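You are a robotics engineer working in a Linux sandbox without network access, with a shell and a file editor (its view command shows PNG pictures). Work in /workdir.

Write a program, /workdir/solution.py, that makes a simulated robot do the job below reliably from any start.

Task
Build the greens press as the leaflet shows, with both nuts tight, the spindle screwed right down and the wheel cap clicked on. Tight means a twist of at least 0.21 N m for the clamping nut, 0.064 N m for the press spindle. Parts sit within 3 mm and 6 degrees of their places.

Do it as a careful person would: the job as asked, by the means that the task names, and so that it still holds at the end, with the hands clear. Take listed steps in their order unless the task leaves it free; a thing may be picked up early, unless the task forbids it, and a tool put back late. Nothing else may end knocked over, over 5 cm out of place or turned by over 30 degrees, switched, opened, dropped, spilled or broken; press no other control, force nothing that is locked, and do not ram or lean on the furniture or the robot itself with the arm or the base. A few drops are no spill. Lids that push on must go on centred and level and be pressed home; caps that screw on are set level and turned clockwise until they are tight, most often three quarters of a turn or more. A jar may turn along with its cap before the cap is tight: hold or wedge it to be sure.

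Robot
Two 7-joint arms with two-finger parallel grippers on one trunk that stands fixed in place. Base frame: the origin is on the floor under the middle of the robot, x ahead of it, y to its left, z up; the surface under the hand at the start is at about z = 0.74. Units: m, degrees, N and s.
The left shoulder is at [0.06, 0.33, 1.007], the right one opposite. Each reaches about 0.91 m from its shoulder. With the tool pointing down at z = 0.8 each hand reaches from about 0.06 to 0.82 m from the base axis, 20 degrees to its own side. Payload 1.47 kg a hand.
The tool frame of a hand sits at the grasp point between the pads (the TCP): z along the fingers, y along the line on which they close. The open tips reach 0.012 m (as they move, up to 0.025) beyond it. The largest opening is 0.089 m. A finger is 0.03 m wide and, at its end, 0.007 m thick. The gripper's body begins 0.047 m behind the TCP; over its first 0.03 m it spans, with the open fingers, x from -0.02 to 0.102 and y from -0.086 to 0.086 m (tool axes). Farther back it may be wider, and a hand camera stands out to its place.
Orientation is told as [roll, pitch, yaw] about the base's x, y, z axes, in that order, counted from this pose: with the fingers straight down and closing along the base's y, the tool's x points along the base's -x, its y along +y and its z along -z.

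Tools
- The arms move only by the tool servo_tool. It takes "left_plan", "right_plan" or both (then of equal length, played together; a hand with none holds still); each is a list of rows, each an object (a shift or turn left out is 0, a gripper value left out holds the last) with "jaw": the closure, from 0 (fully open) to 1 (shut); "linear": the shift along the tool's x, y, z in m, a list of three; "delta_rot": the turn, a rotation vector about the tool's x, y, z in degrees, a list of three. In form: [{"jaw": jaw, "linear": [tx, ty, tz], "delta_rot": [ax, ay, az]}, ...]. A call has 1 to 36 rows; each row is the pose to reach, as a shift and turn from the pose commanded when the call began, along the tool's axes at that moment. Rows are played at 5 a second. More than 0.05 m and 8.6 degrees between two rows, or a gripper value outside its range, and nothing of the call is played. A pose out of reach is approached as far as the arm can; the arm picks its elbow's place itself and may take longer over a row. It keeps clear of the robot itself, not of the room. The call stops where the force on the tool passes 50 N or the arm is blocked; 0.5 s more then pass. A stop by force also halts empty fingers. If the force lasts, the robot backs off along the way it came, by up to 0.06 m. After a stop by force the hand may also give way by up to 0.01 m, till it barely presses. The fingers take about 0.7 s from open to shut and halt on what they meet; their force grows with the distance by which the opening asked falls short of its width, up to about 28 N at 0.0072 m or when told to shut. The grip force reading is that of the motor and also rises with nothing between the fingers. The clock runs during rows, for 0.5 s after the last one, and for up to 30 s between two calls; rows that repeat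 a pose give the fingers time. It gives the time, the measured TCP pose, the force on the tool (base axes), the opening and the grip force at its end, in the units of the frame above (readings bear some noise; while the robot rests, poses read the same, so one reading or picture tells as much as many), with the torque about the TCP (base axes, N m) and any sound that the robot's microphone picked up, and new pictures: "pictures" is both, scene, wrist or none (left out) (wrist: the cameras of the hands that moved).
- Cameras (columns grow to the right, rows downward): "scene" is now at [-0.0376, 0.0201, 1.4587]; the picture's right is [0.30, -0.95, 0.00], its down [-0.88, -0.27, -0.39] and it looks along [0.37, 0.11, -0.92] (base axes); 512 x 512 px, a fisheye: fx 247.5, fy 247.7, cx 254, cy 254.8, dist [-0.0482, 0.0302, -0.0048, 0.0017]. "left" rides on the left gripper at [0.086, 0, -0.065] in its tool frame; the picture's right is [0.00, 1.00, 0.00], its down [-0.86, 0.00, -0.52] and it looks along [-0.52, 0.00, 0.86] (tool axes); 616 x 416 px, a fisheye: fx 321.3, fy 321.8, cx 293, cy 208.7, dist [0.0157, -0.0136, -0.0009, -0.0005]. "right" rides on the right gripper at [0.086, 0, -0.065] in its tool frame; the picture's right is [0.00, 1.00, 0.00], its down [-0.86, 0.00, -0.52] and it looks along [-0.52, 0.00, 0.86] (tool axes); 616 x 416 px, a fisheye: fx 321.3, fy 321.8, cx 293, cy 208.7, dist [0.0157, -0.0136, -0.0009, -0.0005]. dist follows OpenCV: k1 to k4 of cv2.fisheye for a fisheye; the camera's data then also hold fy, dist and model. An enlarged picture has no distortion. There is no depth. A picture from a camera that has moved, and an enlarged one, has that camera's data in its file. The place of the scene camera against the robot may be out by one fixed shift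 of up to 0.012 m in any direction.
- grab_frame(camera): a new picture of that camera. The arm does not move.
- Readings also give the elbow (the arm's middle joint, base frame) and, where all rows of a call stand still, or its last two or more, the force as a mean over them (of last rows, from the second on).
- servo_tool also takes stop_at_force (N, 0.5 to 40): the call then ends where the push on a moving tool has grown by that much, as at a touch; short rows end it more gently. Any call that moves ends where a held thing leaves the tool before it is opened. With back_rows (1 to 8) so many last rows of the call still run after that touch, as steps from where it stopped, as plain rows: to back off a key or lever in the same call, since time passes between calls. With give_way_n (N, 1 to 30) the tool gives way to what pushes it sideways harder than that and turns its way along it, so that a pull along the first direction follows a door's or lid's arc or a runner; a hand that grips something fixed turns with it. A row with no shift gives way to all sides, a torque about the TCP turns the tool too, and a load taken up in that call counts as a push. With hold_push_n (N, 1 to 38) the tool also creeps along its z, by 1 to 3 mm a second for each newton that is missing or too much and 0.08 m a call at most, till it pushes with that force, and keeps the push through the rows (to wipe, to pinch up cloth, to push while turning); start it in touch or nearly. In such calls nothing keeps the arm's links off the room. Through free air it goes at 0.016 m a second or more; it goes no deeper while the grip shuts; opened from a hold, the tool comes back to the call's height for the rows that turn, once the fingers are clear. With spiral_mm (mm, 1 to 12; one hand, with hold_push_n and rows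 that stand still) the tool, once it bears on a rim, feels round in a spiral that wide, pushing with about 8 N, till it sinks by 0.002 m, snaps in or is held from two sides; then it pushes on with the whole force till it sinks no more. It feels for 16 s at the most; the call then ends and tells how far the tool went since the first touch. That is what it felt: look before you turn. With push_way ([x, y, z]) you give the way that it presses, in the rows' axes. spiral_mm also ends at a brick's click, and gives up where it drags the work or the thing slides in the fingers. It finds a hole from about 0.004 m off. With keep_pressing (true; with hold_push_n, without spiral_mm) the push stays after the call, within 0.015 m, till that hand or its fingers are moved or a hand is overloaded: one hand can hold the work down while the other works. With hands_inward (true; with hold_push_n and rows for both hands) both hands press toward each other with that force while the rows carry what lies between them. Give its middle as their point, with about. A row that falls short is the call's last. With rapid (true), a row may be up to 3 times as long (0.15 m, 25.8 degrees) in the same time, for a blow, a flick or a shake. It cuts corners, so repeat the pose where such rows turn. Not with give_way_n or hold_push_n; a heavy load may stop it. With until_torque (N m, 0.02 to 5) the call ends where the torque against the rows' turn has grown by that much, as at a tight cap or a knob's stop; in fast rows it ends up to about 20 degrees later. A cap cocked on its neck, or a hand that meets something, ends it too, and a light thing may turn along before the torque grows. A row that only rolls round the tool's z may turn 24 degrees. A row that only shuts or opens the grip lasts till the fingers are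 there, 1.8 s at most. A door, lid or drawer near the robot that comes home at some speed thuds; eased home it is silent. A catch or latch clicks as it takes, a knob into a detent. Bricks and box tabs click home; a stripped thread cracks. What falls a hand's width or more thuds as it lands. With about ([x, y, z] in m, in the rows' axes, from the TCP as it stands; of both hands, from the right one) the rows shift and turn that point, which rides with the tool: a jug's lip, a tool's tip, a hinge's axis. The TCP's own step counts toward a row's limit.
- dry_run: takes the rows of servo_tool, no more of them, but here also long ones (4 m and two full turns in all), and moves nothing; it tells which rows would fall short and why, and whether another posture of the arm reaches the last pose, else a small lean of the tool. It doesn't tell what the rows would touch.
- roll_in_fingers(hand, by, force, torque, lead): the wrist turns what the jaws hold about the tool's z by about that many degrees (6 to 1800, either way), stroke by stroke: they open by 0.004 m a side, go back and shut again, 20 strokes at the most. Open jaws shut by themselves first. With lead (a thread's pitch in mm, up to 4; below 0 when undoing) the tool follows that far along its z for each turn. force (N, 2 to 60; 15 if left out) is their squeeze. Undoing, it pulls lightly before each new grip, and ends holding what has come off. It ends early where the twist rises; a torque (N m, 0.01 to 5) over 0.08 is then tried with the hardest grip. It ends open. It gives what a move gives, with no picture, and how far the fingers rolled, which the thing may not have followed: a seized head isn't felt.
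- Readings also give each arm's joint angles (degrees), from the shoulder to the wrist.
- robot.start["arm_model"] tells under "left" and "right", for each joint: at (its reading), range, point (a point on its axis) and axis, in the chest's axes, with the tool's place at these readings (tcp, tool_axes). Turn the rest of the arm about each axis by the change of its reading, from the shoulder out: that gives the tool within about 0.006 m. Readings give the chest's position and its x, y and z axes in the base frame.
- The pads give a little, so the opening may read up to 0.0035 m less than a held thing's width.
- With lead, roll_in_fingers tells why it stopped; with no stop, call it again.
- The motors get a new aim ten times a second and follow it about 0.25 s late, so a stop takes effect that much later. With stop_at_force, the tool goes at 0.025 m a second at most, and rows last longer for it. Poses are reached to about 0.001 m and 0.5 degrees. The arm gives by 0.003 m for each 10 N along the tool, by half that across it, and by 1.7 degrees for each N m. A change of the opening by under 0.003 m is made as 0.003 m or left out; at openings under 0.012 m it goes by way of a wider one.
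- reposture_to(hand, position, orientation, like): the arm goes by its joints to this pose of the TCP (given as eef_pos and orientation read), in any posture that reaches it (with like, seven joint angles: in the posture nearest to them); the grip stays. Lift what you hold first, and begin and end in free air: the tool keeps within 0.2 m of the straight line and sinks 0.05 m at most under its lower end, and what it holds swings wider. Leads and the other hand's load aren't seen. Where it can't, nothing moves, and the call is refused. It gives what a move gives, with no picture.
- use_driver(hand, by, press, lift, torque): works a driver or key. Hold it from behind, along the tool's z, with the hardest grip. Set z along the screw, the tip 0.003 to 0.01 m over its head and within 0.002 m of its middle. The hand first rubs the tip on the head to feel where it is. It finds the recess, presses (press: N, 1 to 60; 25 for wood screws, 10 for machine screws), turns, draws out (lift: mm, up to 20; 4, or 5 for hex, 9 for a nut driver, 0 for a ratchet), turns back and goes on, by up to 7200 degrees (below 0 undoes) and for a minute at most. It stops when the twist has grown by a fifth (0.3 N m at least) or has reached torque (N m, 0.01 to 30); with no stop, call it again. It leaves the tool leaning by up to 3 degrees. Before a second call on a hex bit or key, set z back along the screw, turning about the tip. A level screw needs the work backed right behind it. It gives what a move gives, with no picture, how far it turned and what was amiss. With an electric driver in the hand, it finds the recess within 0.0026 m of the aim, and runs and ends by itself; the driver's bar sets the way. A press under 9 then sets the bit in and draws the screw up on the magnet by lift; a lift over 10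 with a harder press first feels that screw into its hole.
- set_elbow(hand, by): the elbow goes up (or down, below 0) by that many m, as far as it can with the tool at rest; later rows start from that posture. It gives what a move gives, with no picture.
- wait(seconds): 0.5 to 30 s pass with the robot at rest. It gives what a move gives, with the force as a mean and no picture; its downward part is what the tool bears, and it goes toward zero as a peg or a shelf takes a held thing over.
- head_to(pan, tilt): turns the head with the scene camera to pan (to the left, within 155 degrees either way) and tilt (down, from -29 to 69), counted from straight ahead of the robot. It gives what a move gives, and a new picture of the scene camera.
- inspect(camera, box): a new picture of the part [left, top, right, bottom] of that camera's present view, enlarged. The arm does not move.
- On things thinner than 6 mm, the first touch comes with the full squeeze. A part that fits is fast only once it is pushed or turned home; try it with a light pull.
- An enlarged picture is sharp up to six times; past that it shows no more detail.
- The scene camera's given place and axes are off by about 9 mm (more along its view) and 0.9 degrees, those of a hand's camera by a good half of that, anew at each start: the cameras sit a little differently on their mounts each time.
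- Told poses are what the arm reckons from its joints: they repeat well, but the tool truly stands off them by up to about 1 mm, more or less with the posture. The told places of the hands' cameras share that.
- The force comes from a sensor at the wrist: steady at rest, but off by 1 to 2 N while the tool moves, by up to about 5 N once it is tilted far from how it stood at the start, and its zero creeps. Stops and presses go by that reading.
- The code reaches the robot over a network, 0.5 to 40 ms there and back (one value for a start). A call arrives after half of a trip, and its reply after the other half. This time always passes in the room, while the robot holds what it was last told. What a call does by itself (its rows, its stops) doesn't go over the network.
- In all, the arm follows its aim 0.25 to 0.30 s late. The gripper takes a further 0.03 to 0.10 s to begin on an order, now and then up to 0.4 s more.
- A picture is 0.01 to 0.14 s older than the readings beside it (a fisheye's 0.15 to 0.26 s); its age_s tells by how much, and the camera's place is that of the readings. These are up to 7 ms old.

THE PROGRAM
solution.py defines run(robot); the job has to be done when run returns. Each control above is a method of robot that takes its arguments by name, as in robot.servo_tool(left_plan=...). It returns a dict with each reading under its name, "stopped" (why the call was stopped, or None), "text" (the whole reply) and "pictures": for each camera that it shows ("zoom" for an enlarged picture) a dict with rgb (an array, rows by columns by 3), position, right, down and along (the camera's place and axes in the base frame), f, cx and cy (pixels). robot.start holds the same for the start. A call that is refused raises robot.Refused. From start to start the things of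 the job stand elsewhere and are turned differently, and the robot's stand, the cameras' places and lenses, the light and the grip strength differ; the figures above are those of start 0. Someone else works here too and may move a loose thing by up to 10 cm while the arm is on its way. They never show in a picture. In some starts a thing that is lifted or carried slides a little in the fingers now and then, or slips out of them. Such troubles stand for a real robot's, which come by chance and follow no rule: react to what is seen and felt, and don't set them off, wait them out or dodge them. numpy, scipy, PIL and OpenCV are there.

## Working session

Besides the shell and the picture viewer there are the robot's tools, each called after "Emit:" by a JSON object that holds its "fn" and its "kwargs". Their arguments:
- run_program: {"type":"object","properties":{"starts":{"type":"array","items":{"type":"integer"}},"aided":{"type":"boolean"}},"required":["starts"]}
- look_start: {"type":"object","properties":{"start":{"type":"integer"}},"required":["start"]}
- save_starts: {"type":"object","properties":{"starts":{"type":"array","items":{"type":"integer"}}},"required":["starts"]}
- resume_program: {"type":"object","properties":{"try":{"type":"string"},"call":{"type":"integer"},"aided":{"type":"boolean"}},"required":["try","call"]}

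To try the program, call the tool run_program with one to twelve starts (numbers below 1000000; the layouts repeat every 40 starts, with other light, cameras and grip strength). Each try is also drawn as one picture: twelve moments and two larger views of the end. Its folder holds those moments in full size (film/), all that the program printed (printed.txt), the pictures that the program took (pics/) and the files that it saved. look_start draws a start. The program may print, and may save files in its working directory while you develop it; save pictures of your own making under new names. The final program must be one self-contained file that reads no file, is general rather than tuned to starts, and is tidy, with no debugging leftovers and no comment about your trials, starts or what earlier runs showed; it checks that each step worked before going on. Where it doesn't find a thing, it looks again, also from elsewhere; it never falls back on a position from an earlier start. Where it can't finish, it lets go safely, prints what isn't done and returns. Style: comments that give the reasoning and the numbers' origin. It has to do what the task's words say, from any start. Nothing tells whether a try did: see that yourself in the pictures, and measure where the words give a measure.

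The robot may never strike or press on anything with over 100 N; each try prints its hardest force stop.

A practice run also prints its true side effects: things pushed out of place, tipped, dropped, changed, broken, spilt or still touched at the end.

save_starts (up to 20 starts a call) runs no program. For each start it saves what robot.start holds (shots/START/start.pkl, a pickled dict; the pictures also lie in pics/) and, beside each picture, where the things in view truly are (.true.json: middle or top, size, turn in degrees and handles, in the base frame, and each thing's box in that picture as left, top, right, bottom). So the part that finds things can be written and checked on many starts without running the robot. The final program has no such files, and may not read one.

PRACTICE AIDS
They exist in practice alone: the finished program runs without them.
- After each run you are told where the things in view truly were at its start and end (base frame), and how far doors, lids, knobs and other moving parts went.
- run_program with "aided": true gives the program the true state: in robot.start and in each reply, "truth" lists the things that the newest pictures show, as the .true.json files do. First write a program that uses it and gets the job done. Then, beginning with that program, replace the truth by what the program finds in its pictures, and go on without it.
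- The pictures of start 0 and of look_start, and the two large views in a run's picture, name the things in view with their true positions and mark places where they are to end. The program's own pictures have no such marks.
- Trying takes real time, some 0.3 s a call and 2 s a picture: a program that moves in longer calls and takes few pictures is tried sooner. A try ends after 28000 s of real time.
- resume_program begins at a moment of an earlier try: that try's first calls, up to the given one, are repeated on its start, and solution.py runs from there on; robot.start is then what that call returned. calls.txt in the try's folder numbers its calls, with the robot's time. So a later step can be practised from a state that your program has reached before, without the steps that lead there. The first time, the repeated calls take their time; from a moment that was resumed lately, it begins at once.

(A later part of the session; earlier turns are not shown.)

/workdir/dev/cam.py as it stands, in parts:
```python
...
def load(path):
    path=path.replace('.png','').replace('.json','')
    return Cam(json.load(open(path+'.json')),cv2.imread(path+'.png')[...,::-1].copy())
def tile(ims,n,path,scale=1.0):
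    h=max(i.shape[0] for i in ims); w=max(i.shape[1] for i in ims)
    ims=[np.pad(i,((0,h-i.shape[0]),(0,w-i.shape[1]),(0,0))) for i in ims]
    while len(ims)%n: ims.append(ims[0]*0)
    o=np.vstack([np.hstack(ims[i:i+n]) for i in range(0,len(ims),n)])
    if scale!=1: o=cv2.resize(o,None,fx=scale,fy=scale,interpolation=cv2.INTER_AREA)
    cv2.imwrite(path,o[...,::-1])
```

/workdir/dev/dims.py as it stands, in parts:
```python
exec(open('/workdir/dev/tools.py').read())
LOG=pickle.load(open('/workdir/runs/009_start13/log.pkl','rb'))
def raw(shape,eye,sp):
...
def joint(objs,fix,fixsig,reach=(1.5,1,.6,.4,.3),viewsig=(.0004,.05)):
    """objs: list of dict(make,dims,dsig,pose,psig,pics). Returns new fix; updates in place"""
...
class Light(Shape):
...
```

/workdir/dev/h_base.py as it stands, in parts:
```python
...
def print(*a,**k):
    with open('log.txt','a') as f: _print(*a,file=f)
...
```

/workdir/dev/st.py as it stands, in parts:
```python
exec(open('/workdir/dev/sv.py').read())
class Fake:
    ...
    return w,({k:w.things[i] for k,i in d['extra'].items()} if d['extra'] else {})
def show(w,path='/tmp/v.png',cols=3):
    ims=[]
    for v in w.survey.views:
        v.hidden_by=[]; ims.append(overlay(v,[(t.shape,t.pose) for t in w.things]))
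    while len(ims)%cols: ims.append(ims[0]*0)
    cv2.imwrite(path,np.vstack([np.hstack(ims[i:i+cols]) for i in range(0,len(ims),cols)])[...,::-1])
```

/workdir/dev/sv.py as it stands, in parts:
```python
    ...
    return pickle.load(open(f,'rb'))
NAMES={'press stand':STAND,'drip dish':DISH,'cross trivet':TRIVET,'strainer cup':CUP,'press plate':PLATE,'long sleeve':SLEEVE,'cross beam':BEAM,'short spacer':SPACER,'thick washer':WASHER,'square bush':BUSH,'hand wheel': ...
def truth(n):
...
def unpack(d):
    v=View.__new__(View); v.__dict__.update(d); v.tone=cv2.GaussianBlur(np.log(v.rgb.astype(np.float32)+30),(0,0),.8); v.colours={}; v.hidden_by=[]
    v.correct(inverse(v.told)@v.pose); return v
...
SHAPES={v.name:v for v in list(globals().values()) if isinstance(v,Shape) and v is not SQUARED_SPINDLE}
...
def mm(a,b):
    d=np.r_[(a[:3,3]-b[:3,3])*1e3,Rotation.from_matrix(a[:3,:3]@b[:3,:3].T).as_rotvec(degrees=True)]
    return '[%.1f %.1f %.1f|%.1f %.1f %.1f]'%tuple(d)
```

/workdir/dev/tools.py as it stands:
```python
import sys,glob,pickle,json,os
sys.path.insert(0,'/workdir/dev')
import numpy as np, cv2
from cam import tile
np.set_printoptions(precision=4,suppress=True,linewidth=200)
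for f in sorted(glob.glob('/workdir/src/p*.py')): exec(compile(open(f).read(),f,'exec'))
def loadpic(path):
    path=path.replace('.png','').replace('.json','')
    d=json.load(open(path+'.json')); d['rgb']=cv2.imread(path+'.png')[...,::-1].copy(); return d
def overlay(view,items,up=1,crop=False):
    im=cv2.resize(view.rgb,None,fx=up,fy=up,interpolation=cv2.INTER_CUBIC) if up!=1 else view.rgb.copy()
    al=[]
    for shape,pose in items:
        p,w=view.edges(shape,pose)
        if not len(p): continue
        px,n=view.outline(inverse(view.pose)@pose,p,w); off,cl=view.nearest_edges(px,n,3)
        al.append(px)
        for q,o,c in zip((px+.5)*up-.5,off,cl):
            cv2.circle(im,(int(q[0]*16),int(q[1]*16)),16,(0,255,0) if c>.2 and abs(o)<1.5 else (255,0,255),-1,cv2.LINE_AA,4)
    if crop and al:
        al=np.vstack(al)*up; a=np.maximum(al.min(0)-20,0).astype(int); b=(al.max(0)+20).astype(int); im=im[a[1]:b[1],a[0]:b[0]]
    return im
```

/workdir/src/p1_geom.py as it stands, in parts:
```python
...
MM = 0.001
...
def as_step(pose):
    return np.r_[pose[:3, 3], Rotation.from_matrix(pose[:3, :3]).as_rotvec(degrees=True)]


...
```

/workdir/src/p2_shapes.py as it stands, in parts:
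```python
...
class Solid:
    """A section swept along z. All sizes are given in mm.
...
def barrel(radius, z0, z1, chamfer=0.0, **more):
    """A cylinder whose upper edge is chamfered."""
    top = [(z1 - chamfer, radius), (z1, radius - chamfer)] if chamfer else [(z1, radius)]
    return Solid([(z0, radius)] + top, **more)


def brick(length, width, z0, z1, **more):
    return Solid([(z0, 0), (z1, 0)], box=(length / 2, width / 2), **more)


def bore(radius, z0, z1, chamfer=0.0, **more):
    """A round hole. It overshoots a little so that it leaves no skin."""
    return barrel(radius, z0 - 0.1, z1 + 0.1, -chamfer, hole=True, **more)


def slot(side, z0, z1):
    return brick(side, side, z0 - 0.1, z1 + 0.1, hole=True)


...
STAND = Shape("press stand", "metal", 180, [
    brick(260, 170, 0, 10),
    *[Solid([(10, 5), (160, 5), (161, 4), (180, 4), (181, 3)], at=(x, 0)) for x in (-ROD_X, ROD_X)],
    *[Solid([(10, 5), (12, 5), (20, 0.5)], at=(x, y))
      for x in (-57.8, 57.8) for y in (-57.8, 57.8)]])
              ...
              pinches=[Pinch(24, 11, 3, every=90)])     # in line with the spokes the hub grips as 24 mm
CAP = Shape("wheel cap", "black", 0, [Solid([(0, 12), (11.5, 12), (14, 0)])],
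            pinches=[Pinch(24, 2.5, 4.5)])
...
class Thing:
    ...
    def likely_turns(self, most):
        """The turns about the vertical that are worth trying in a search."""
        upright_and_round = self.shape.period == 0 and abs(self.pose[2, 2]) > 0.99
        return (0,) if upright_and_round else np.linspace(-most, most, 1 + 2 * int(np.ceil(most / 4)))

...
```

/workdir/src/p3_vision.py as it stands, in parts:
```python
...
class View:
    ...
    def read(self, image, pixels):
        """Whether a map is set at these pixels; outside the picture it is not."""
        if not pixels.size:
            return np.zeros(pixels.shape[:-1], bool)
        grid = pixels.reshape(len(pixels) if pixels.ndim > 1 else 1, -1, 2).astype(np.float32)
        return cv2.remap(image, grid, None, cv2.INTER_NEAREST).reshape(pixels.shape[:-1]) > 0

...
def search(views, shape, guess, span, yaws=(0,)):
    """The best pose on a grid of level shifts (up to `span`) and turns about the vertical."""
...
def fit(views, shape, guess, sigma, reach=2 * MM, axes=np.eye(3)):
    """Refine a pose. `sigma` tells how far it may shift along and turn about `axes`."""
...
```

```bash
cd /workdir; grep -h -E "cal |Trace|Error" runs/035_start8[23]/log.txt; cat > /tmp/c.py <<'EOF'
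src=open('/workdir/dev/dims.py').read().replace("LOG=pickle.load","#")
exec(open('/workdir/dev/sv.py').read()); exec(src.split('\n',1)[1])
MAKE={'drip dish':(lambda R,H,r,f:Light(barrel(R,0,H),bore(r,f,H)),[75,28,72,4]),
 'strainer cup':(lambda R,H,r,f:Light(barrel(R,0,H),bore(r,f,H)),[68,60,65,4]),
 'cross trivet':(lambda L,W,H:Light(brick(L,W,0,H),brick(W,L,0,H)),[138,12,12]),
 'press plate':(lambda R,h,r,H:Light(barrel(R,0,h),barrel(r,h,H)),[62,6,12,75]),
 'cross beam':(lambda L,W,z0,H,S:Light(brick(L,W,z0,H),slot(S,z0,H),*[bore(5.85,z0,H,at=(x,0)) for x in (-105,105)]),[250,39.9,.1,11.9,25.2]),
 'hand wheel':(lambda R,h,r,w,s,hr,H,S:Light(barrel(R,0,h),bore(r,0,h),brick(80,w,1,s),brick(w,80,1,s),barrel(hr,0,H),slot(S,0,H)),[50,9.7,39,7.8,8,15,17,13.1]),
 'square bush':(lambda W,z,H,r:Light(brick(24,24,0,z),brick(W,W,z,H),bore(r,0,H)),[36,10,26,7]),
 'thick washer':(lambda R,H,r:Light(barrel(R,0,H,.6),bore(r,0,H,.6)),[13,8,5.3]),
 'short spacer':(lambda R,H,r:Light(barrel(R,0,H,.6),bore(r,0,H,.6)),[11,16,5.3]),
 'clamping nut':(lambda R,H,l,r:Light(barrel(9,0,5),barrel(R,5,H,.8,lobes=l),bore(r,0,H)),[15.5,17,1.25,4.3]),
 'wheel cap':(lambda R,h,H:Light(Solid([(0,R),(h,R),(H,0)])),[12,11.5,14]),
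 'press stand':(lambda r,s,t,H:Light(Solid([(100,r),(s,r),(s+1,t),(H-1,t),(H,t-1)],at=(-105,0))),[5,160,4,181])}
if __name__=='__main__':
  for n in (83,82):
    out,fix,mount=pickle.load(open(f'runs/035_start{n}/cal.pkl','rb')); print(n,as_step(fix)); objs=[]
    for name,(make,dims) in MAKE.items():
        V=[unpack(v) for nm,p,v in out if nm==name]
        if not V: continue
        g=[p for nm,p,v in out if nm==name][0]; sh=SHAPES[name]; yaw=sh.period and sh is not STAND
        p=search(V,sh,g,.006,Thing(sh,g).likely_turns(8) if yaw else (0,)); p,s=fit(V,sh,p,[.003,.003,0,0,0,3 if yaw else 0],1.5*MM)
        print(name,'%.2f'%s,' '.join(mm(fit([v],sh,p,[.003,.003,.003,0,0,0],1*MM)[0],p).split('|')[0]+']' for v in V))
        o=dict(name=name,make=make,dims=dims,dsig=1.0,pose=p,psig=[.003,.003,0,0,0,2 if yaw else 0],pics=V,views=V,guess=p); objs.append(o)
        joint([o],fix,[0]*6,viewsig=(.0002,.03)); print('    ',np.round(o['dims'],2),np.round(np.array(o['dims'])-dims,1),o['sup'])
    pickle.dump([(o['name'],o['dims'],o['pose']) for o in objs],open(f'/tmp/dims{n}.pkl','wb'))
    if n==83: tile([overlay(o['views'][i],[(o['make'](*o['dims']),o['pose'])]) for o in objs[:2] for i in (0,2,3)],3,'/tmp/v.png')
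EOF
python3 /tmp/c.py
```

```text
  cal hand wheel [-0.0084 -0.0007  0.0068  0.0059  0.5913 -0.3904] [-2.8 -0.9 0.0|0.0 0.0 0.8] True
  cal hand wheel [-0.0016  0.0015  0.0042  0.0036 -0.1233 -0.0723] [-3.2 6.1 0.0|0.0 0.0 0.1] True
  cal hand wheel [ 0.0001  0.0013  0.0004  0.123  -0.0347  0.2096] [-2.0 -2.5 0.0|0.0 0.0 0.1] True
  cal hand wheel [ 0.0007  0.0001  0.0001 -0.0261 -0.0905 -0.2908] [-0.8 1.5 0.0|0.0 0.0 -0.2] True
  cal hand wheel [-0.     -0.0035  0.0016  0.1714 -0.3425  0.0009] [4.6 0.5 0.0|0.0 0.0 0.5] True
  cal hand wheel [ 0.001   0.0046  0.0033 -0.1023  0.1712  0.0531] [-7.0 -3.3 0.0|0.0 0.0 -0.0] True
  cal hand wheel [-0.0012  0.      0.0002 -0.0595  0.2519 -0.0437] [-1.8 -2.1 0.0|0.0 0.0 0.3] True
  cal hand wheel [ 0.0004  0.0018  0.0002  0.2399 -0.0484 -0.2151] [0.9 0.9 0.0|0.0 0.0 -0.1] True
83 [-0.0003  0.0047  0.0035 -0.162   0.423   0.0092]
drip dish 0.63 [-0.1 0.1 -1.2] [-0.0 -0.1 -0.9] [0.1 0.2 -1.2] [-0.1 0.1 -1.0] [-0.0 0.2 -1.0] [-0.0 -0.1 -1.0]
     [75.04 26.8  71.95  4.3 ] [ 0.  -1.2 -0.1  0.3] [0.91, 0.92, 0.85, 0.89, 0.87, 0.92]
strainer cup 0.56 [-0.1 0.3 -1.2] [-0.2 0.1 -1.0] [-0.1 -0.0 -1.0] [-0.1 -0.0 -1.0] [-0.0 -0.1 -0.8] [-0.1 -0.1 -1.2]
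     [67.97 58.84 64.91  3.91] [-0.  -1.2 -0.1 -0.1] [0.8, 0.84, 0.83, 0.84, 0.84, 0.83]
cross trivet 0.49 [0.1 0.4 -1.6] [-0.3 0.2 0.1] [-0.8 0.2 -1.5] [0.0 -0.9 -1.7] [-0.0 -0.0 0.5] [-0.1 0.0 0.1]
     [137.41  11.23  11.11] [-0.6 -0.8 -0.9] [0.82, 0.78, 0.75, 0.9, 0.85, 0.96]
press plate 0.80 [-0.2 -0.0 -0.1] [0.1 -0.0 -0.2] [-0.0 0.1 -0.4] [-0.2 0.2 -0.3] [0.1 -0.2 -0.3] [0.1 -0.0 -0.5]
     [62.01  5.59 12.02 73.51] [ 0.  -0.4  0.  -1.5] [0.95, 0.9, 0.83, 0.82, 0.86, 0.92]
cross beam 0.77 [0.2 -0.3 -0.8] [0.1 -0.4 -0.8] [0.2 0.3 -0.9] [0.0 0.0 -0.9] [-0.4 -0.1 -1.0] [0.0 0.6 -0.8]
     [250.26  39.85  -0.55  11.02  25.14] [ 0.3 -0.1 -0.7 -0.9 -0.1] [0.98, 0.99, 0.9, 1.0, 0.99, 0.94]
hand wheel 0.96 [0.1 0.0 -0.3] [0.1 0.1 0.1] [-0.1 0.1 -0.1] [0.1 0.1 0.0] [0.0 -0.1 0.1] [-0.1 -0.1 0.1]
     [49.99  9.67 38.95  7.77  7.98 15.07 17.15 13.21] [-0.  -0.  -0.1 -0.  -0.   0.1  0.2  0.1] [0.98, 0.98, 0.94, 0.96, 0.98, 0.97]
thick washer 0.82 [0.1 0.1 -0.7] [0.2 0.1 -0.7] [0.0 0.3 -0.9] [-0.5 -0.0 -0.8] [-0.0 -0.3 -0.6] [-0.3 0.0 -0.8]
     [12.98  7.41  4.68] [-0.  -0.6 -0.6] [0.96, 1.0, 0.98, 0.99, 0.98, 0.98]
short spacer 0.89 [0.0 0.1 0.1] [0.2 -0.0 -0.1] [-0.3 -0.0 0.2] [-0.1 -0.2 0.2] [0.2 0.1 0.1] [-0.0 -0.2 0.1]
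     [11.02 15.84  5.59] [ 0.  -0.2  0.3] [0.81, 0.92, 0.95, 0.98, 0.92, 0.92]
clamping nut 0.87 [-0.2 0.0 -0.0] [-0.3 -0.0 0.2] [-0.0 -0.5 -0.1] [0.4 -0.3 0.1] [0.1 0.3 0.1] [0.2 0.1 -0.1]
     [15.61 16.13  1.28  4.32] [ 0.1 -0.9  0.   0. ] [0.97, 1.0, 0.99, 1.0, 0.98, 0.99]
wheel cap 0.99 [0.2 -0.0 0.1] [0.3 0.3 -0.3] [-0.1 0.1 -0.1] [0.1 -0.1 0.2] [0.1 -0.2 -0.0] [-0.0 0.1 0.0]
     [12.   11.47 14.  ] [-0. -0.  0.] [1.0, 1.0, 1.0, 1.0, 1.0, 0.99]
press stand 0.72 [0.4 0.2 -1.5] [-0.0 -0.0 -0.4] [-0.3 0.5 -1.4] [0.2 0.1 -0.4] [0.0 -0.0 -0.5] [-0.0 -0.1 -1.2]
     [  4.98 160.04   4.02 180.5 ] [-0.   0.   0.  -0.5] [0.81, 0.86, 0.8, 0.84, 0.85, 0.84]
82 [-0.0015  0.0028  0.0046  0.1264 -0.1581  0.1374]
drip dish 0.61 [0.1 0.3 -0.9] [-0.1 -0.1 -0.8] [0.1 0.1 -1.1] [-0.1 0.2 -1.0] [-0.3 0.2 -1.0] [0.2 -0.2 -1.0]
     [75.05 26.83 71.93  4.3 ] [ 0.1 -1.2 -0.1  0.3] [0.86, 0.9, 0.86, 0.87, 0.82, 0.88]
strainer cup 0.48 [-0.1 0.5 -1.0] [-0.1 0.0 -1.0] [-0.4 -0.1 -1.1] [-0.1 -0.1 -1.1] [0.0 0.2 -0.4] [-0.0 -0.1 -1.3]
     [67.78 59.28 65.43  3.22] [-0.2 -0.7  0.4 -0.8] [0.72, 0.71, 0.67, 0.67, 0.65, 0.65]
cross trivet 0.51 [-0.3 1.4 -1.7] [-0.0 1.1 -1.4] [-1.6 0.0 -1.7] [-0.1 -0.7 -0.8] [0.1 0.1 0.4] [0.1 -0.4 -2.3]
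     [137.62  11.73  10.21] [-0.4 -0.3 -1.8] [0.74, 0.78, 0.67, 0.89, 0.92, 0.91]
cross beam 0.77 [0.2 -0.1 -0.8] [-0.3 -0.1 -1.0] [-0.1 -0.4 -0.9] [-0.5 -0.2 -1.1] [-0.4 -0.2 -0.9] [-0.1 0.3 -0.9]
     [249.96  39.86  -0.55  10.94  25.08] [-0.  -0.  -0.7 -1.  -0.1] [0.98, 0.97, 0.9, 0.99, 0.96, 0.96]
hand wheel 0.85 [0.6 -0.0 0.0] [-0.1 -0.1 -0.1] [0.0 0.0 -0.2] [-0.1 0.1 -0.2] [0.1 0.2 -0.2] [-0.1 -0.1 -0.3]
     [49.99  9.55 38.93  7.95  7.78 15.08 17.   13.16] [-0.  -0.2 -0.1  0.2 -0.2  0.1 -0.   0.1] [0.98, 0.96, 0.94, 0.94, 0.97, 0.97]
thick washer 0.67 [0.2 0.1 -0.9] [-0.2 0.2 -0.7] [-0.3 0.3 -0.8] [-0.3 0.1 -1.0] [0.0 0.1 -0.8] [-0.1 -0.2 -0.7]
     [12.99  7.36  4.67] [-0.  -0.6 -0.6] [0.96, 0.99, 0.95, 1.0, 0.99, 0.99]
short spacer 0.88 [0.1 0.0 -0.0] [-0.3 0.1 0.1] [-0.5 -0.1 0.0] [0.1 -0.1 -0.4] [-0.0 0.0 -0.0] [0.2 -0.3 0.3]
     [11.02 15.75  5.61] [ 0.  -0.2  0.3] [0.89, 0.94, 0.97, 0.99, 0.93, 0.95]
clamping nut 0.67 [-0.0 -0.0 0.1] [-0.8 0.1 -0.2] [-0.3 -0.2 -0.1] [0.3 -0.3 -0.5] [-0.0 0.7 -0.0] [0.2 0.1 -0.1]
     [15.61 16.05  1.28  4.31] [ 0.1 -0.9  0.   0. ] [0.96, 1.0, 0.97, 0.99, 0.97, 0.99]
wheel cap 0.97 [0.3 0.1 -0.2] [-0.3 0.0 0.1] [-0.3 0.1 -0.2] [-0.2 -0.2 -0.2] [0.3 0.1 -0.1] [-0.0 -0.0 -0.1]
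     [12.   11.43 14.  ] [-0.  -0.1  0. ] [1.0, 1.0, 1.0, 1.0, 1.0, 0.99]
press stand 0.52 [0.1 0.5 0.7] [-0.5 0.3 0.5] [0.0 0.7 -1.5] [-0.1 -0.1 -0.3] [-0.5 0.2 -0.6] [0.1 -0.0 0.0]
     [  4.99 159.3    3.99 180.32] [-0.  -0.7 -0.  -0.7] [0.83, 0.71, 0.69, 0.84, 0.82, 0.85]
```

```bash
cd /workdir; ls; ls src dev; wc -l src/*; cat dev/mk.sh; cat src/p1_geom* src/p2_shapes*
```

```text
__pycache__
dev
pics
runs
shots
solution.py
src
src_bak1
start0
dev:
base.py
cam.py
det.py
dims.py
ed.py
h_base.py
h_c2.py
h_cal.py
h_dims.py
h_job.py
h_survey.py
h_t1.py
h_t2.py
mk.sh
ov.py
st.py
sv.py
tools.py

src:
p1_geom.py
p2_shapes.py
p3_vision.py
p4_find.py
p5_arm.py
p6_plan.py
p7_cell.py
p8_job.py
   75 src/p1_geom.py
  265 src/p2_shapes.py
  241 src/p3_vision.py
  122 src/p4_find.py
  255 src/p5_arm.py
   61 src/p6_plan.py
  331 src/p7_cell.py
  194 src/p8_job.py
 1544 total
#!/bin/bash
# builds solution.py from the parts, plus an optional harness
cd /workdir; cat src/p*.py "$@" > solution.py; python3 -m py_compile solution.py
from itertools import product

import cv2
import numpy as np
from scipy.ndimage import maximum_filter1d
from scipy.optimize import least_squares
from scipy.spatial.transform import Rotation

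MM = 0.001
TABLE = 0.74        # height of the table top, from the robot's description


# --------------------------------------------------------------------------
# Poses are 4 x 4 matrices in the base frame; angles are in degrees.
# --------------------------------------------------------------------------

def frame(position=(0, 0, 0), axes=np.eye(3)):
    pose = np.eye(4)
    pose[:3, :3], pose[:3, 3] = axes, position
    return pose


def turn(order, *angles):
    """Turns about the moving axes named in `order`, as a pose."""
    angles = angles if len(angles) > 1 else angles[0]
    return frame(axes=Rotation.from_euler(order, angles, degrees=True).as_matrix())


def shift(x=0.0, y=0.0, z=0.0):
    return frame((x, y, z))


def standing(x, y, z=TABLE, yaw=0.0):
    return shift(x, y, z) @ turn("Z", yaw)


def small(step):
    """The pose made of a shift (step[:3]) and a rotation vector (step[3:])."""
    return frame(step[:3], Rotation.from_rotvec(step[3:], degrees=True).as_matrix())


def as_step(pose):
    return np.r_[pose[:3, 3], Rotation.from_matrix(pose[:3, :3]).as_rotvec(degrees=True)]


def inverse(pose):
    return frame(-pose[:3, :3].T @ pose[:3, 3], pose[:3, :3].T)


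def carry(pose, points):
    return np.asarray(points, float) @ pose[:3, :3].T + pose[:3, 3]


def bearing(vector):
    return float(np.degrees(np.arctan2(vector[1], vector[0])))


def heading(angle):
    return np.array([np.cos(np.radians(angle)), np.sin(np.radians(angle)), 0.0])


def wrap(angle, period=360.0):
    return (angle + period / 2) % period - period / 2


def lean(pose):
    """How far the z axis of a pose is from upright."""
    return float(np.degrees(np.arccos(np.clip(pose[2, 2], -1, 1))))


def apart(a, b):
    """Distance between two poses, seen from above."""
    return float(np.linalg.norm(a[:2, 3] - b[:2, 3]))


# --------------------------------------------------------------------------
# Shapes. The same models serve to find a part in a picture and to keep the
# hand clear of it.
# --------------------------------------------------------------------------

class Solid:
    """A section swept along z. All sizes are given in mm.

    The section is a point (which gives round things), a box with the half
    sides `box`, or a six-lobed star. `profile` lists (z, growth): the section
    grows outward by that much at that height, which also makes chamfers.
    A solid that isn't `drawn` is only an obstacle; it may `slant` along x."""

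    def __init__(self, profile, box=None, lobes=0.0, at=(0, 0), hole=False, drawn=True, slant=0.0):
        self.z, self.grow = np.array(profile, float).T * MM
        self.box = None if box is None else np.array(box) * MM
        self.lobes, self.at = lobes * MM, np.array(at) * MM
        self.hole, self.drawn, self.slant = hole, drawn, slant

    def distance(self, points):
        """Roughly the distance of points from the surface; negative inside."""
        z = points[..., 2]
        x, y = points[..., 0] - self.at[0] - self.slant * z, points[..., 1] - self.at[1]
        if self.box is not None:
            side = np.maximum(np.abs(x) - self.box[0], np.abs(y) - self.box[1])
        else:
            side = np.hypot(x, y)
            if self.lobes:
                side = side - self.lobes * np.cos(6 * np.arctan2(y, x))
        side = np.maximum(side - np.interp(z, self.z, self.grow), self.z[0] - z)
        return side if self.hole else np.maximum(side, z - self.z[-1])      # holes are open above

    def scatter(self):
        """Random points in and about the solid, one in 8 cubic mm."""
        half = self.grow.max() + (np.full(2, self.lobes) if self.box is None else self.box)
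        low, high = np.r_[self.at - half, self.z[0]], np.r_[self.at + half, self.z[-1]]
        return np.random.default_rng(0).uniform(low, high, (int(np.prod(high - low) / 8e-9), 3))

    def curves(self, eye, spacing):
        """Its edges and its outline as seen from `eye`, as lines of points."""
        def line(a, b):
            return np.linspace(a, b, max(3, int(np.linalg.norm(np.subtract(b, a)) / spacing)))

        centre = np.r_[self.at, 0.0]
        signs = np.array([(1, 1), (-1, 1), (-1, -1), (1, -1), (1, 1)])
        rings = list(zip(self.z, self.grow))
        for z, grow in rings:
            if self.box is not None:
                corners = np.c_[signs * (self.box + grow), np.full(5, z)] + centre
                yield from (line(a, b) for a, b in zip(corners, corners[1:]))
            elif grow > 0:
                angle = np.linspace(0, 2 * np.pi, max(16, int(2 * np.pi * grow / spacing)))
                r = grow + self.lobes * np.cos(6 * angle)
                yield np.c_[r * np.cos(angle), r * np.sin(angle), np.full(len(r), z)] + centre
        to_eye = (eye - centre)[:2]
        for (z0, r0), (z1, r1) in zip(rings, rings[1:]):
            if z1 - z0 < 3 * MM or self.lobes or self.hole:
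                continue
            if self.box is not None:
                for sign in signs[:4]:
                    yield line(np.r_[sign * (self.box + r0), z0],
                               np.r_[sign * (self.box + r1), z1]) + centre
            elif np.linalg.norm(to_eye) > max(r0, r1):
                opening = np.degrees(np.arccos(r0 / np.linalg.norm(to_eye)))
                for sign in (-1, 1):
                    way = heading(bearing(to_eye) + sign * opening)
                    yield line(way * r0 + (0, 0, z0), way * r1 + (0, 0, z1)) + centre


class Shape:
    """A thing made of solids, with its origin in the middle of its underside.

    period: the turn about z after which it is the same again; 0 if it is round.
    rests: the poses, counted from the table top, in which it may be found.
    pinches: the places where it may be gripped."""

    def __init__(self, name, colour, period, solids, rests=(np.eye(4),), pinches=()):
        self.name, self.colour, self.period = name, colour, period
        self.solids, self.rests, self.pinches = solids, rests, pinches
        full = [s for s in solids if not s.hole]
        self.height = max(s.z[-1] for s in full)
        self.radius = max(np.linalg.norm(np.abs(s.at) + s.box + s.grow.max()) if s.box is not None
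                          else np.linalg.norm(s.at) + s.grow.max() + s.lobes for s in full)
        # Points inside it: they stand for its bulk, and a picture shows its colour there.
        cloud = np.vstack([s.scatter() for s in full if s.drawn])
        self.body = np.random.default_rng(0).permutation(cloud[self.distance(cloud) < 0])[:300]

    def distance(self, points):
        result = np.inf
        for solid in self.solids:       # a hole cuts the solids listed before it
            own = solid.distance(points)
            result = np.maximum(result, -own) if solid.hole else np.minimum(result, own)
        return result

    def hides(self, points, eye):
        """Which points (in the shape's frame) the shape hides from the eye."""
        rays = eye - points
        length = np.linalg.norm(rays, axis=1, keepdims=True)
        rays = rays / length
        # Only the stretch of each ray within the shape's bounding ball is walked.
        middle, ball = (0, 0, self.height / 2), np.hypot(self.radius, self.height / 2)
        nearest = np.sum((middle - points) * rays, axis=1, keepdims=True)
        half = np.sqrt(np.maximum(0, ball ** 2 + nearest ** 2 - np.sum(
            (middle - points) ** 2, axis=1, keepdims=True)))
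        first, last = np.clip(nearest - half, 0, length), np.clip(nearest + half, 0, length)
        hidden = (last > first)[:, 0]
        if hidden.any():
            steps = (first + (last - first) * np.linspace(0.06, 1, 50) ** 2)[hidden]
            walked = points[hidden, None] + rays[hidden, None] * steps[..., None]
            hidden[hidden] = (self.distance(walked) < -0.08 * MM).any(axis=1)
        return hidden

    def edges(self, eye, spacing):
        """Points on the edges that the eye sees, and the edges' directions."""
        curves = [c for s in self.solids if s.drawn for c in s.curves(eye, spacing)]
        points = np.vstack([(c[1:] + c[:-1]) / 2 for c in curves])
        ways = np.vstack([np.diff(c, axis=0) for c in curves])
        keep = (np.abs(self.distance(points)) < 0.3 * MM) & ~self.hides(points, eye)
        return points[keep], ways[keep] / np.linalg.norm(ways[keep], axis=1, keepdims=True)


def barrel(radius, z0, z1, chamfer=0.0, **more):
    """A cylinder whose upper edge is chamfered."""
    top = [(z1 - chamfer, radius), (z1, radius - chamfer)] if chamfer else [(z1, radius)]
    return Solid([(z0, radius)] + top, **more)


def brick(length, width, z0, z1, **more):
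    return Solid([(z0, 0), (z1, 0)], box=(length / 2, width / 2), **more)


def bore(radius, z0, z1, chamfer=0.0, **more):
    """A round hole. It overshoots a little so that it leaves no skin."""
    return barrel(radius, z0 - 0.1, z1 + 0.1, -chamfer, hole=True, **more)


def slot(side, z0, z1):
    return brick(side, side, z0 - 0.1, z1 + 0.1, hole=True)


class Pinch:
    """A grip across `width` on the line through (x, y), closing along y. All in mm.

    The tips stay above the height `low`, and the part lies `bite` deep between
    the pads. The grip can be repeated every `every` degrees round the part."""

    def __init__(self, width, low, bite, x=0, y=0, every=15):
        self.width, self.low, self.bite, self.at = width * MM, low * MM, bite * MM, (x * MM, y * MM)
        self.spins = range(0, 360, every)


def lying(height, tip=90.0, middle=0.0):
    """A part tipped over by `tip` degrees; the point `middle` mm up its axis is `height` mm high."""
    return shift(z=height * MM) @ turn("Y", tip) @ shift(z=-middle * MM)


# The sizes (mm) were measured in enlarged pictures of the parts.
ROD_X = 105
STAND = Shape("press stand", "metal", 180, [
    brick(260, 170, 0, 10),
    *[Solid([(10, 5), (160, 5), (161, 4), (180, 4), (181, 3)], at=(x, 0)) for x in (-ROD_X, ROD_X)],
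    *[Solid([(10, 5), (12, 5), (20, 0.5)], at=(x, y))
      for x in (-57.8, 57.8) for y in (-57.8, 57.8)]])
# A flat pad bridges a curved wall, so these 3 mm walls grip like 4.6 mm ones.
DISH = Shape("drip dish", "white", 0, [barrel(75, 0, 28), bore(72, 4, 28)],
             pinches=[Pinch(4.6, 7, 10, y=y) for y in (-72.7, 72.7)])
CUP = Shape("strainer cup", "metal", 0, [barrel(68, 0, 60), bore(65, 4, 60)],
            pinches=[Pinch(4.8, 30, 12, y=y) for y in (-65.6, 65.6)])
TRIVET = Shape("cross trivet", "black", 90, [brick(138, 12, 0, 12), brick(12, 138, 0, 12)],
               pinches=[Pinch(12, 1.5, 5, x=x, every=90) for x in (-26, 26)])
PLATE = Shape("press plate", "white", 0, [barrel(62, 0, 6), barrel(12, 6, 75)],
              pinches=[Pinch(24, 46, 12)])
SLEEVE = Shape("long sleeve", "black", 0, [barrel(11, 0, 110, 0.6), bore(5.4, 0, 110, 0.9)],
               rests=[shift(z=8 * MM)], pinches=[Pinch(22, 76, 12)])
BEAM = Shape("cross beam", "green", 180, [
    brick(250, 39.9, 0.1, 11.9), slot(25.2, 0.1, 11.9),
    *[bore(5.85, 0.1, 11.9, at=(x, 0)) for x in (-ROD_X, ROD_X)]],
             pinches=[Pinch(40, 1.5, 5, x=x, every=180) for x in (0, -50, 50)])
SPACER = Shape("short spacer", "white", 0, [barrel(11, 0, 16, 0.6), bore(5.3, 0, 16, 0.6)],
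               pinches=[Pinch(22, 2, 7)])
BUSH = Shape("square bush", "brass", 90, [brick(24, 24, 0, 10), brick(36, 36, 10, 26), bore(7, 0, 26)],
             pinches=[Pinch(36, 12, 7, every=90)])
WASHER = Shape("thick washer", "brass", 0, [barrel(13, 0, 8, 0.6), bore(5.3, 0, 8, 0.6)],
               pinches=[Pinch(26, 1.5, 3)])
NUT = Shape("clamping nut", "red", 60,
            [barrel(9, 0, 5), barrel(15.5, 5, 17, 0.8, lobes=1.25), bore(4.3, 0, 17)],
            pinches=[Pinch(29.6, 3, 7, every=60)])
# How the spindle's square is turned matters only once the wheel has to go on it.
SHAFT = [barrel(6.9, 0, 52), barrel(15.5, 52, 67, 0.8), barrel(4, 85, 94, 1)]
SPINDLE = Shape("press spindle", "metal", 0, SHAFT + [barrel(7, 67, 85, drawn=False)],
                rests=[lying(15.7, 80, 52), np.eye(4)],
                pinches=[Pinch(31.5, 54, 9), Pinch(31.5, 44, 11), Pinch(31.5, 44, 6)])
SQUARED_SPINDLE = Shape("press spindle", "metal", 90, SHAFT + [brick(11.8, 11.8, 67, 85)])
WHEEL = Shape("hand wheel", "red", 90,
              [barrel(50, 0, 9.7), bore(39, 0, 9.7), brick(80, 7.8, 1, 8), brick(7.8, 80, 1, 8),
               barrel(15, 0, 17), slot(13.1, 0, 17)],
              pinches=[Pinch(24, 11, 3, every=90)])     # in line with the spokes the hub grips as 24 mm
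CAP = Shape("wheel cap", "black", 0, [Solid([(0, 12), (11.5, 12), (14, 0)])],
            pinches=[Pinch(24, 2.5, 4.5)])
BLOCK = Shape("spindle block", "wood", 90, [brick(56, 56, 0, 40), bore(7.9, 4, 40)])
# The part of the rack that one sleeve stands on.
PEG = Shape("rack peg", "wood", 0, [barrel(32, 0, 8), barrel(4, 8, 48)])
# An A3 page that leans back by 30 degrees, away from the robot. Of its base only the front is seen.
LEAFLET = Shape("leaflet", "metal", 180,
                [brick(40, 420, 0, 3), brick(192, 418, 0, 3, at=(77, 0), drawn=False),
                 brick(60, 418, 3, 260, at=(11, 0), drawn=False, slant=0.577)],
                rests=[turn("Z", -90)])


class Thing:
    def __init__(self, shape, pose):
        self.shape, self.pose = shape, pose

    def middle(self):
        return carry(self.pose, (0, 0, self.shape.height / 2))

    def points(self):
        return carry(self.pose, self.shape.body)

    def likely_turns(self, most):
        """The turns about the vertical that are worth trying in a search."""
        upright_and_round = self.shape.period == 0 and abs(self.pose[2, 2]) > 0.99
        return (0,) if upright_and_round else np.linspace(-most, most, 1 + 2 * int(np.ceil(most / 4)))

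    def overlaps(self, other, share=0.1):
        """Whether the other one takes up this share of its room."""
        inside = other.shape.distance(carry(inverse(other.pose) @ self.pose, self.shape.body))
        return (inside < 0.5 * MM).mean() > share


def clearance(balls, things):
    """The smallest gap between balls (x, y, z, radius) and the table or these things."""
    gap = (balls[:, 2] - balls[:, 3]).min() - TABLE
    for thing in things:
        bound = np.hypot(thing.shape.radius, thing.shape.height / 2)
        near = balls[np.linalg.norm(balls[:, :3] - thing.middle(), axis=1) - balls[:, 3] < bound + gap]
        if len(near):
            gap = min(gap, (thing.shape.distance(carry(inverse(thing.pose), near[:, :3])) - near[:, 3]).min())
    return gap


def hand_balls(opening):
    """Balls (x, y, z, radius) that fill the hand, in the tool's frame; sizes from pictures of it.

    The fingers are true to size. The rest is some 5 mm stouter than it is."""
    face, tip = opening / 2 / MM, tip_length(opening) / MM
    finger = ([(x, face + 3.5, tip - 3.5, 3.5) for x in (-11.5, -5.7, 0, 5.7, 11.5)]
              + [(x, face + 6.5, tip - z, 6.5) for x in (-8.5, 0, 8.5) for z in (13, 22, 31, 40)]
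              + [(x, face + y, tip - z, 9) for x in (-9, 9)
                 for y, z in ((9, 50), (18, 52), (28, 58), (37, 66), (32, 78))]
              + [(0, 32, -72, 25), (0, 24, -100, 35), (0, 14, -140, 45)])
    rest = [(0, 0, -72, 25), (0, 0, -185, 48), (0, 0, -240, 58), (0, 50, -160, 28), (-42, 0, -85, 22),
            (-42, 0, -108, 22), (94, 0, -78, 29), (65, 0, -100, 22), (40, 0, -120, 22)]
    return np.vstack([finger, np.multiply(finger, (1, -1, 1, 1)), rest]) * MM


def tip_length(opening):
    """How far the fingertips reach beyond the TCP; they swing on 55 mm links."""
    return float(np.sqrt(0.055 ** 2 - (opening / 2 - 0.009) ** 2) - 0.0305)


def carry_balls(pose, balls):
    return np.c_[carry(pose, balls[:, :3]), balls[:, 3]]
```

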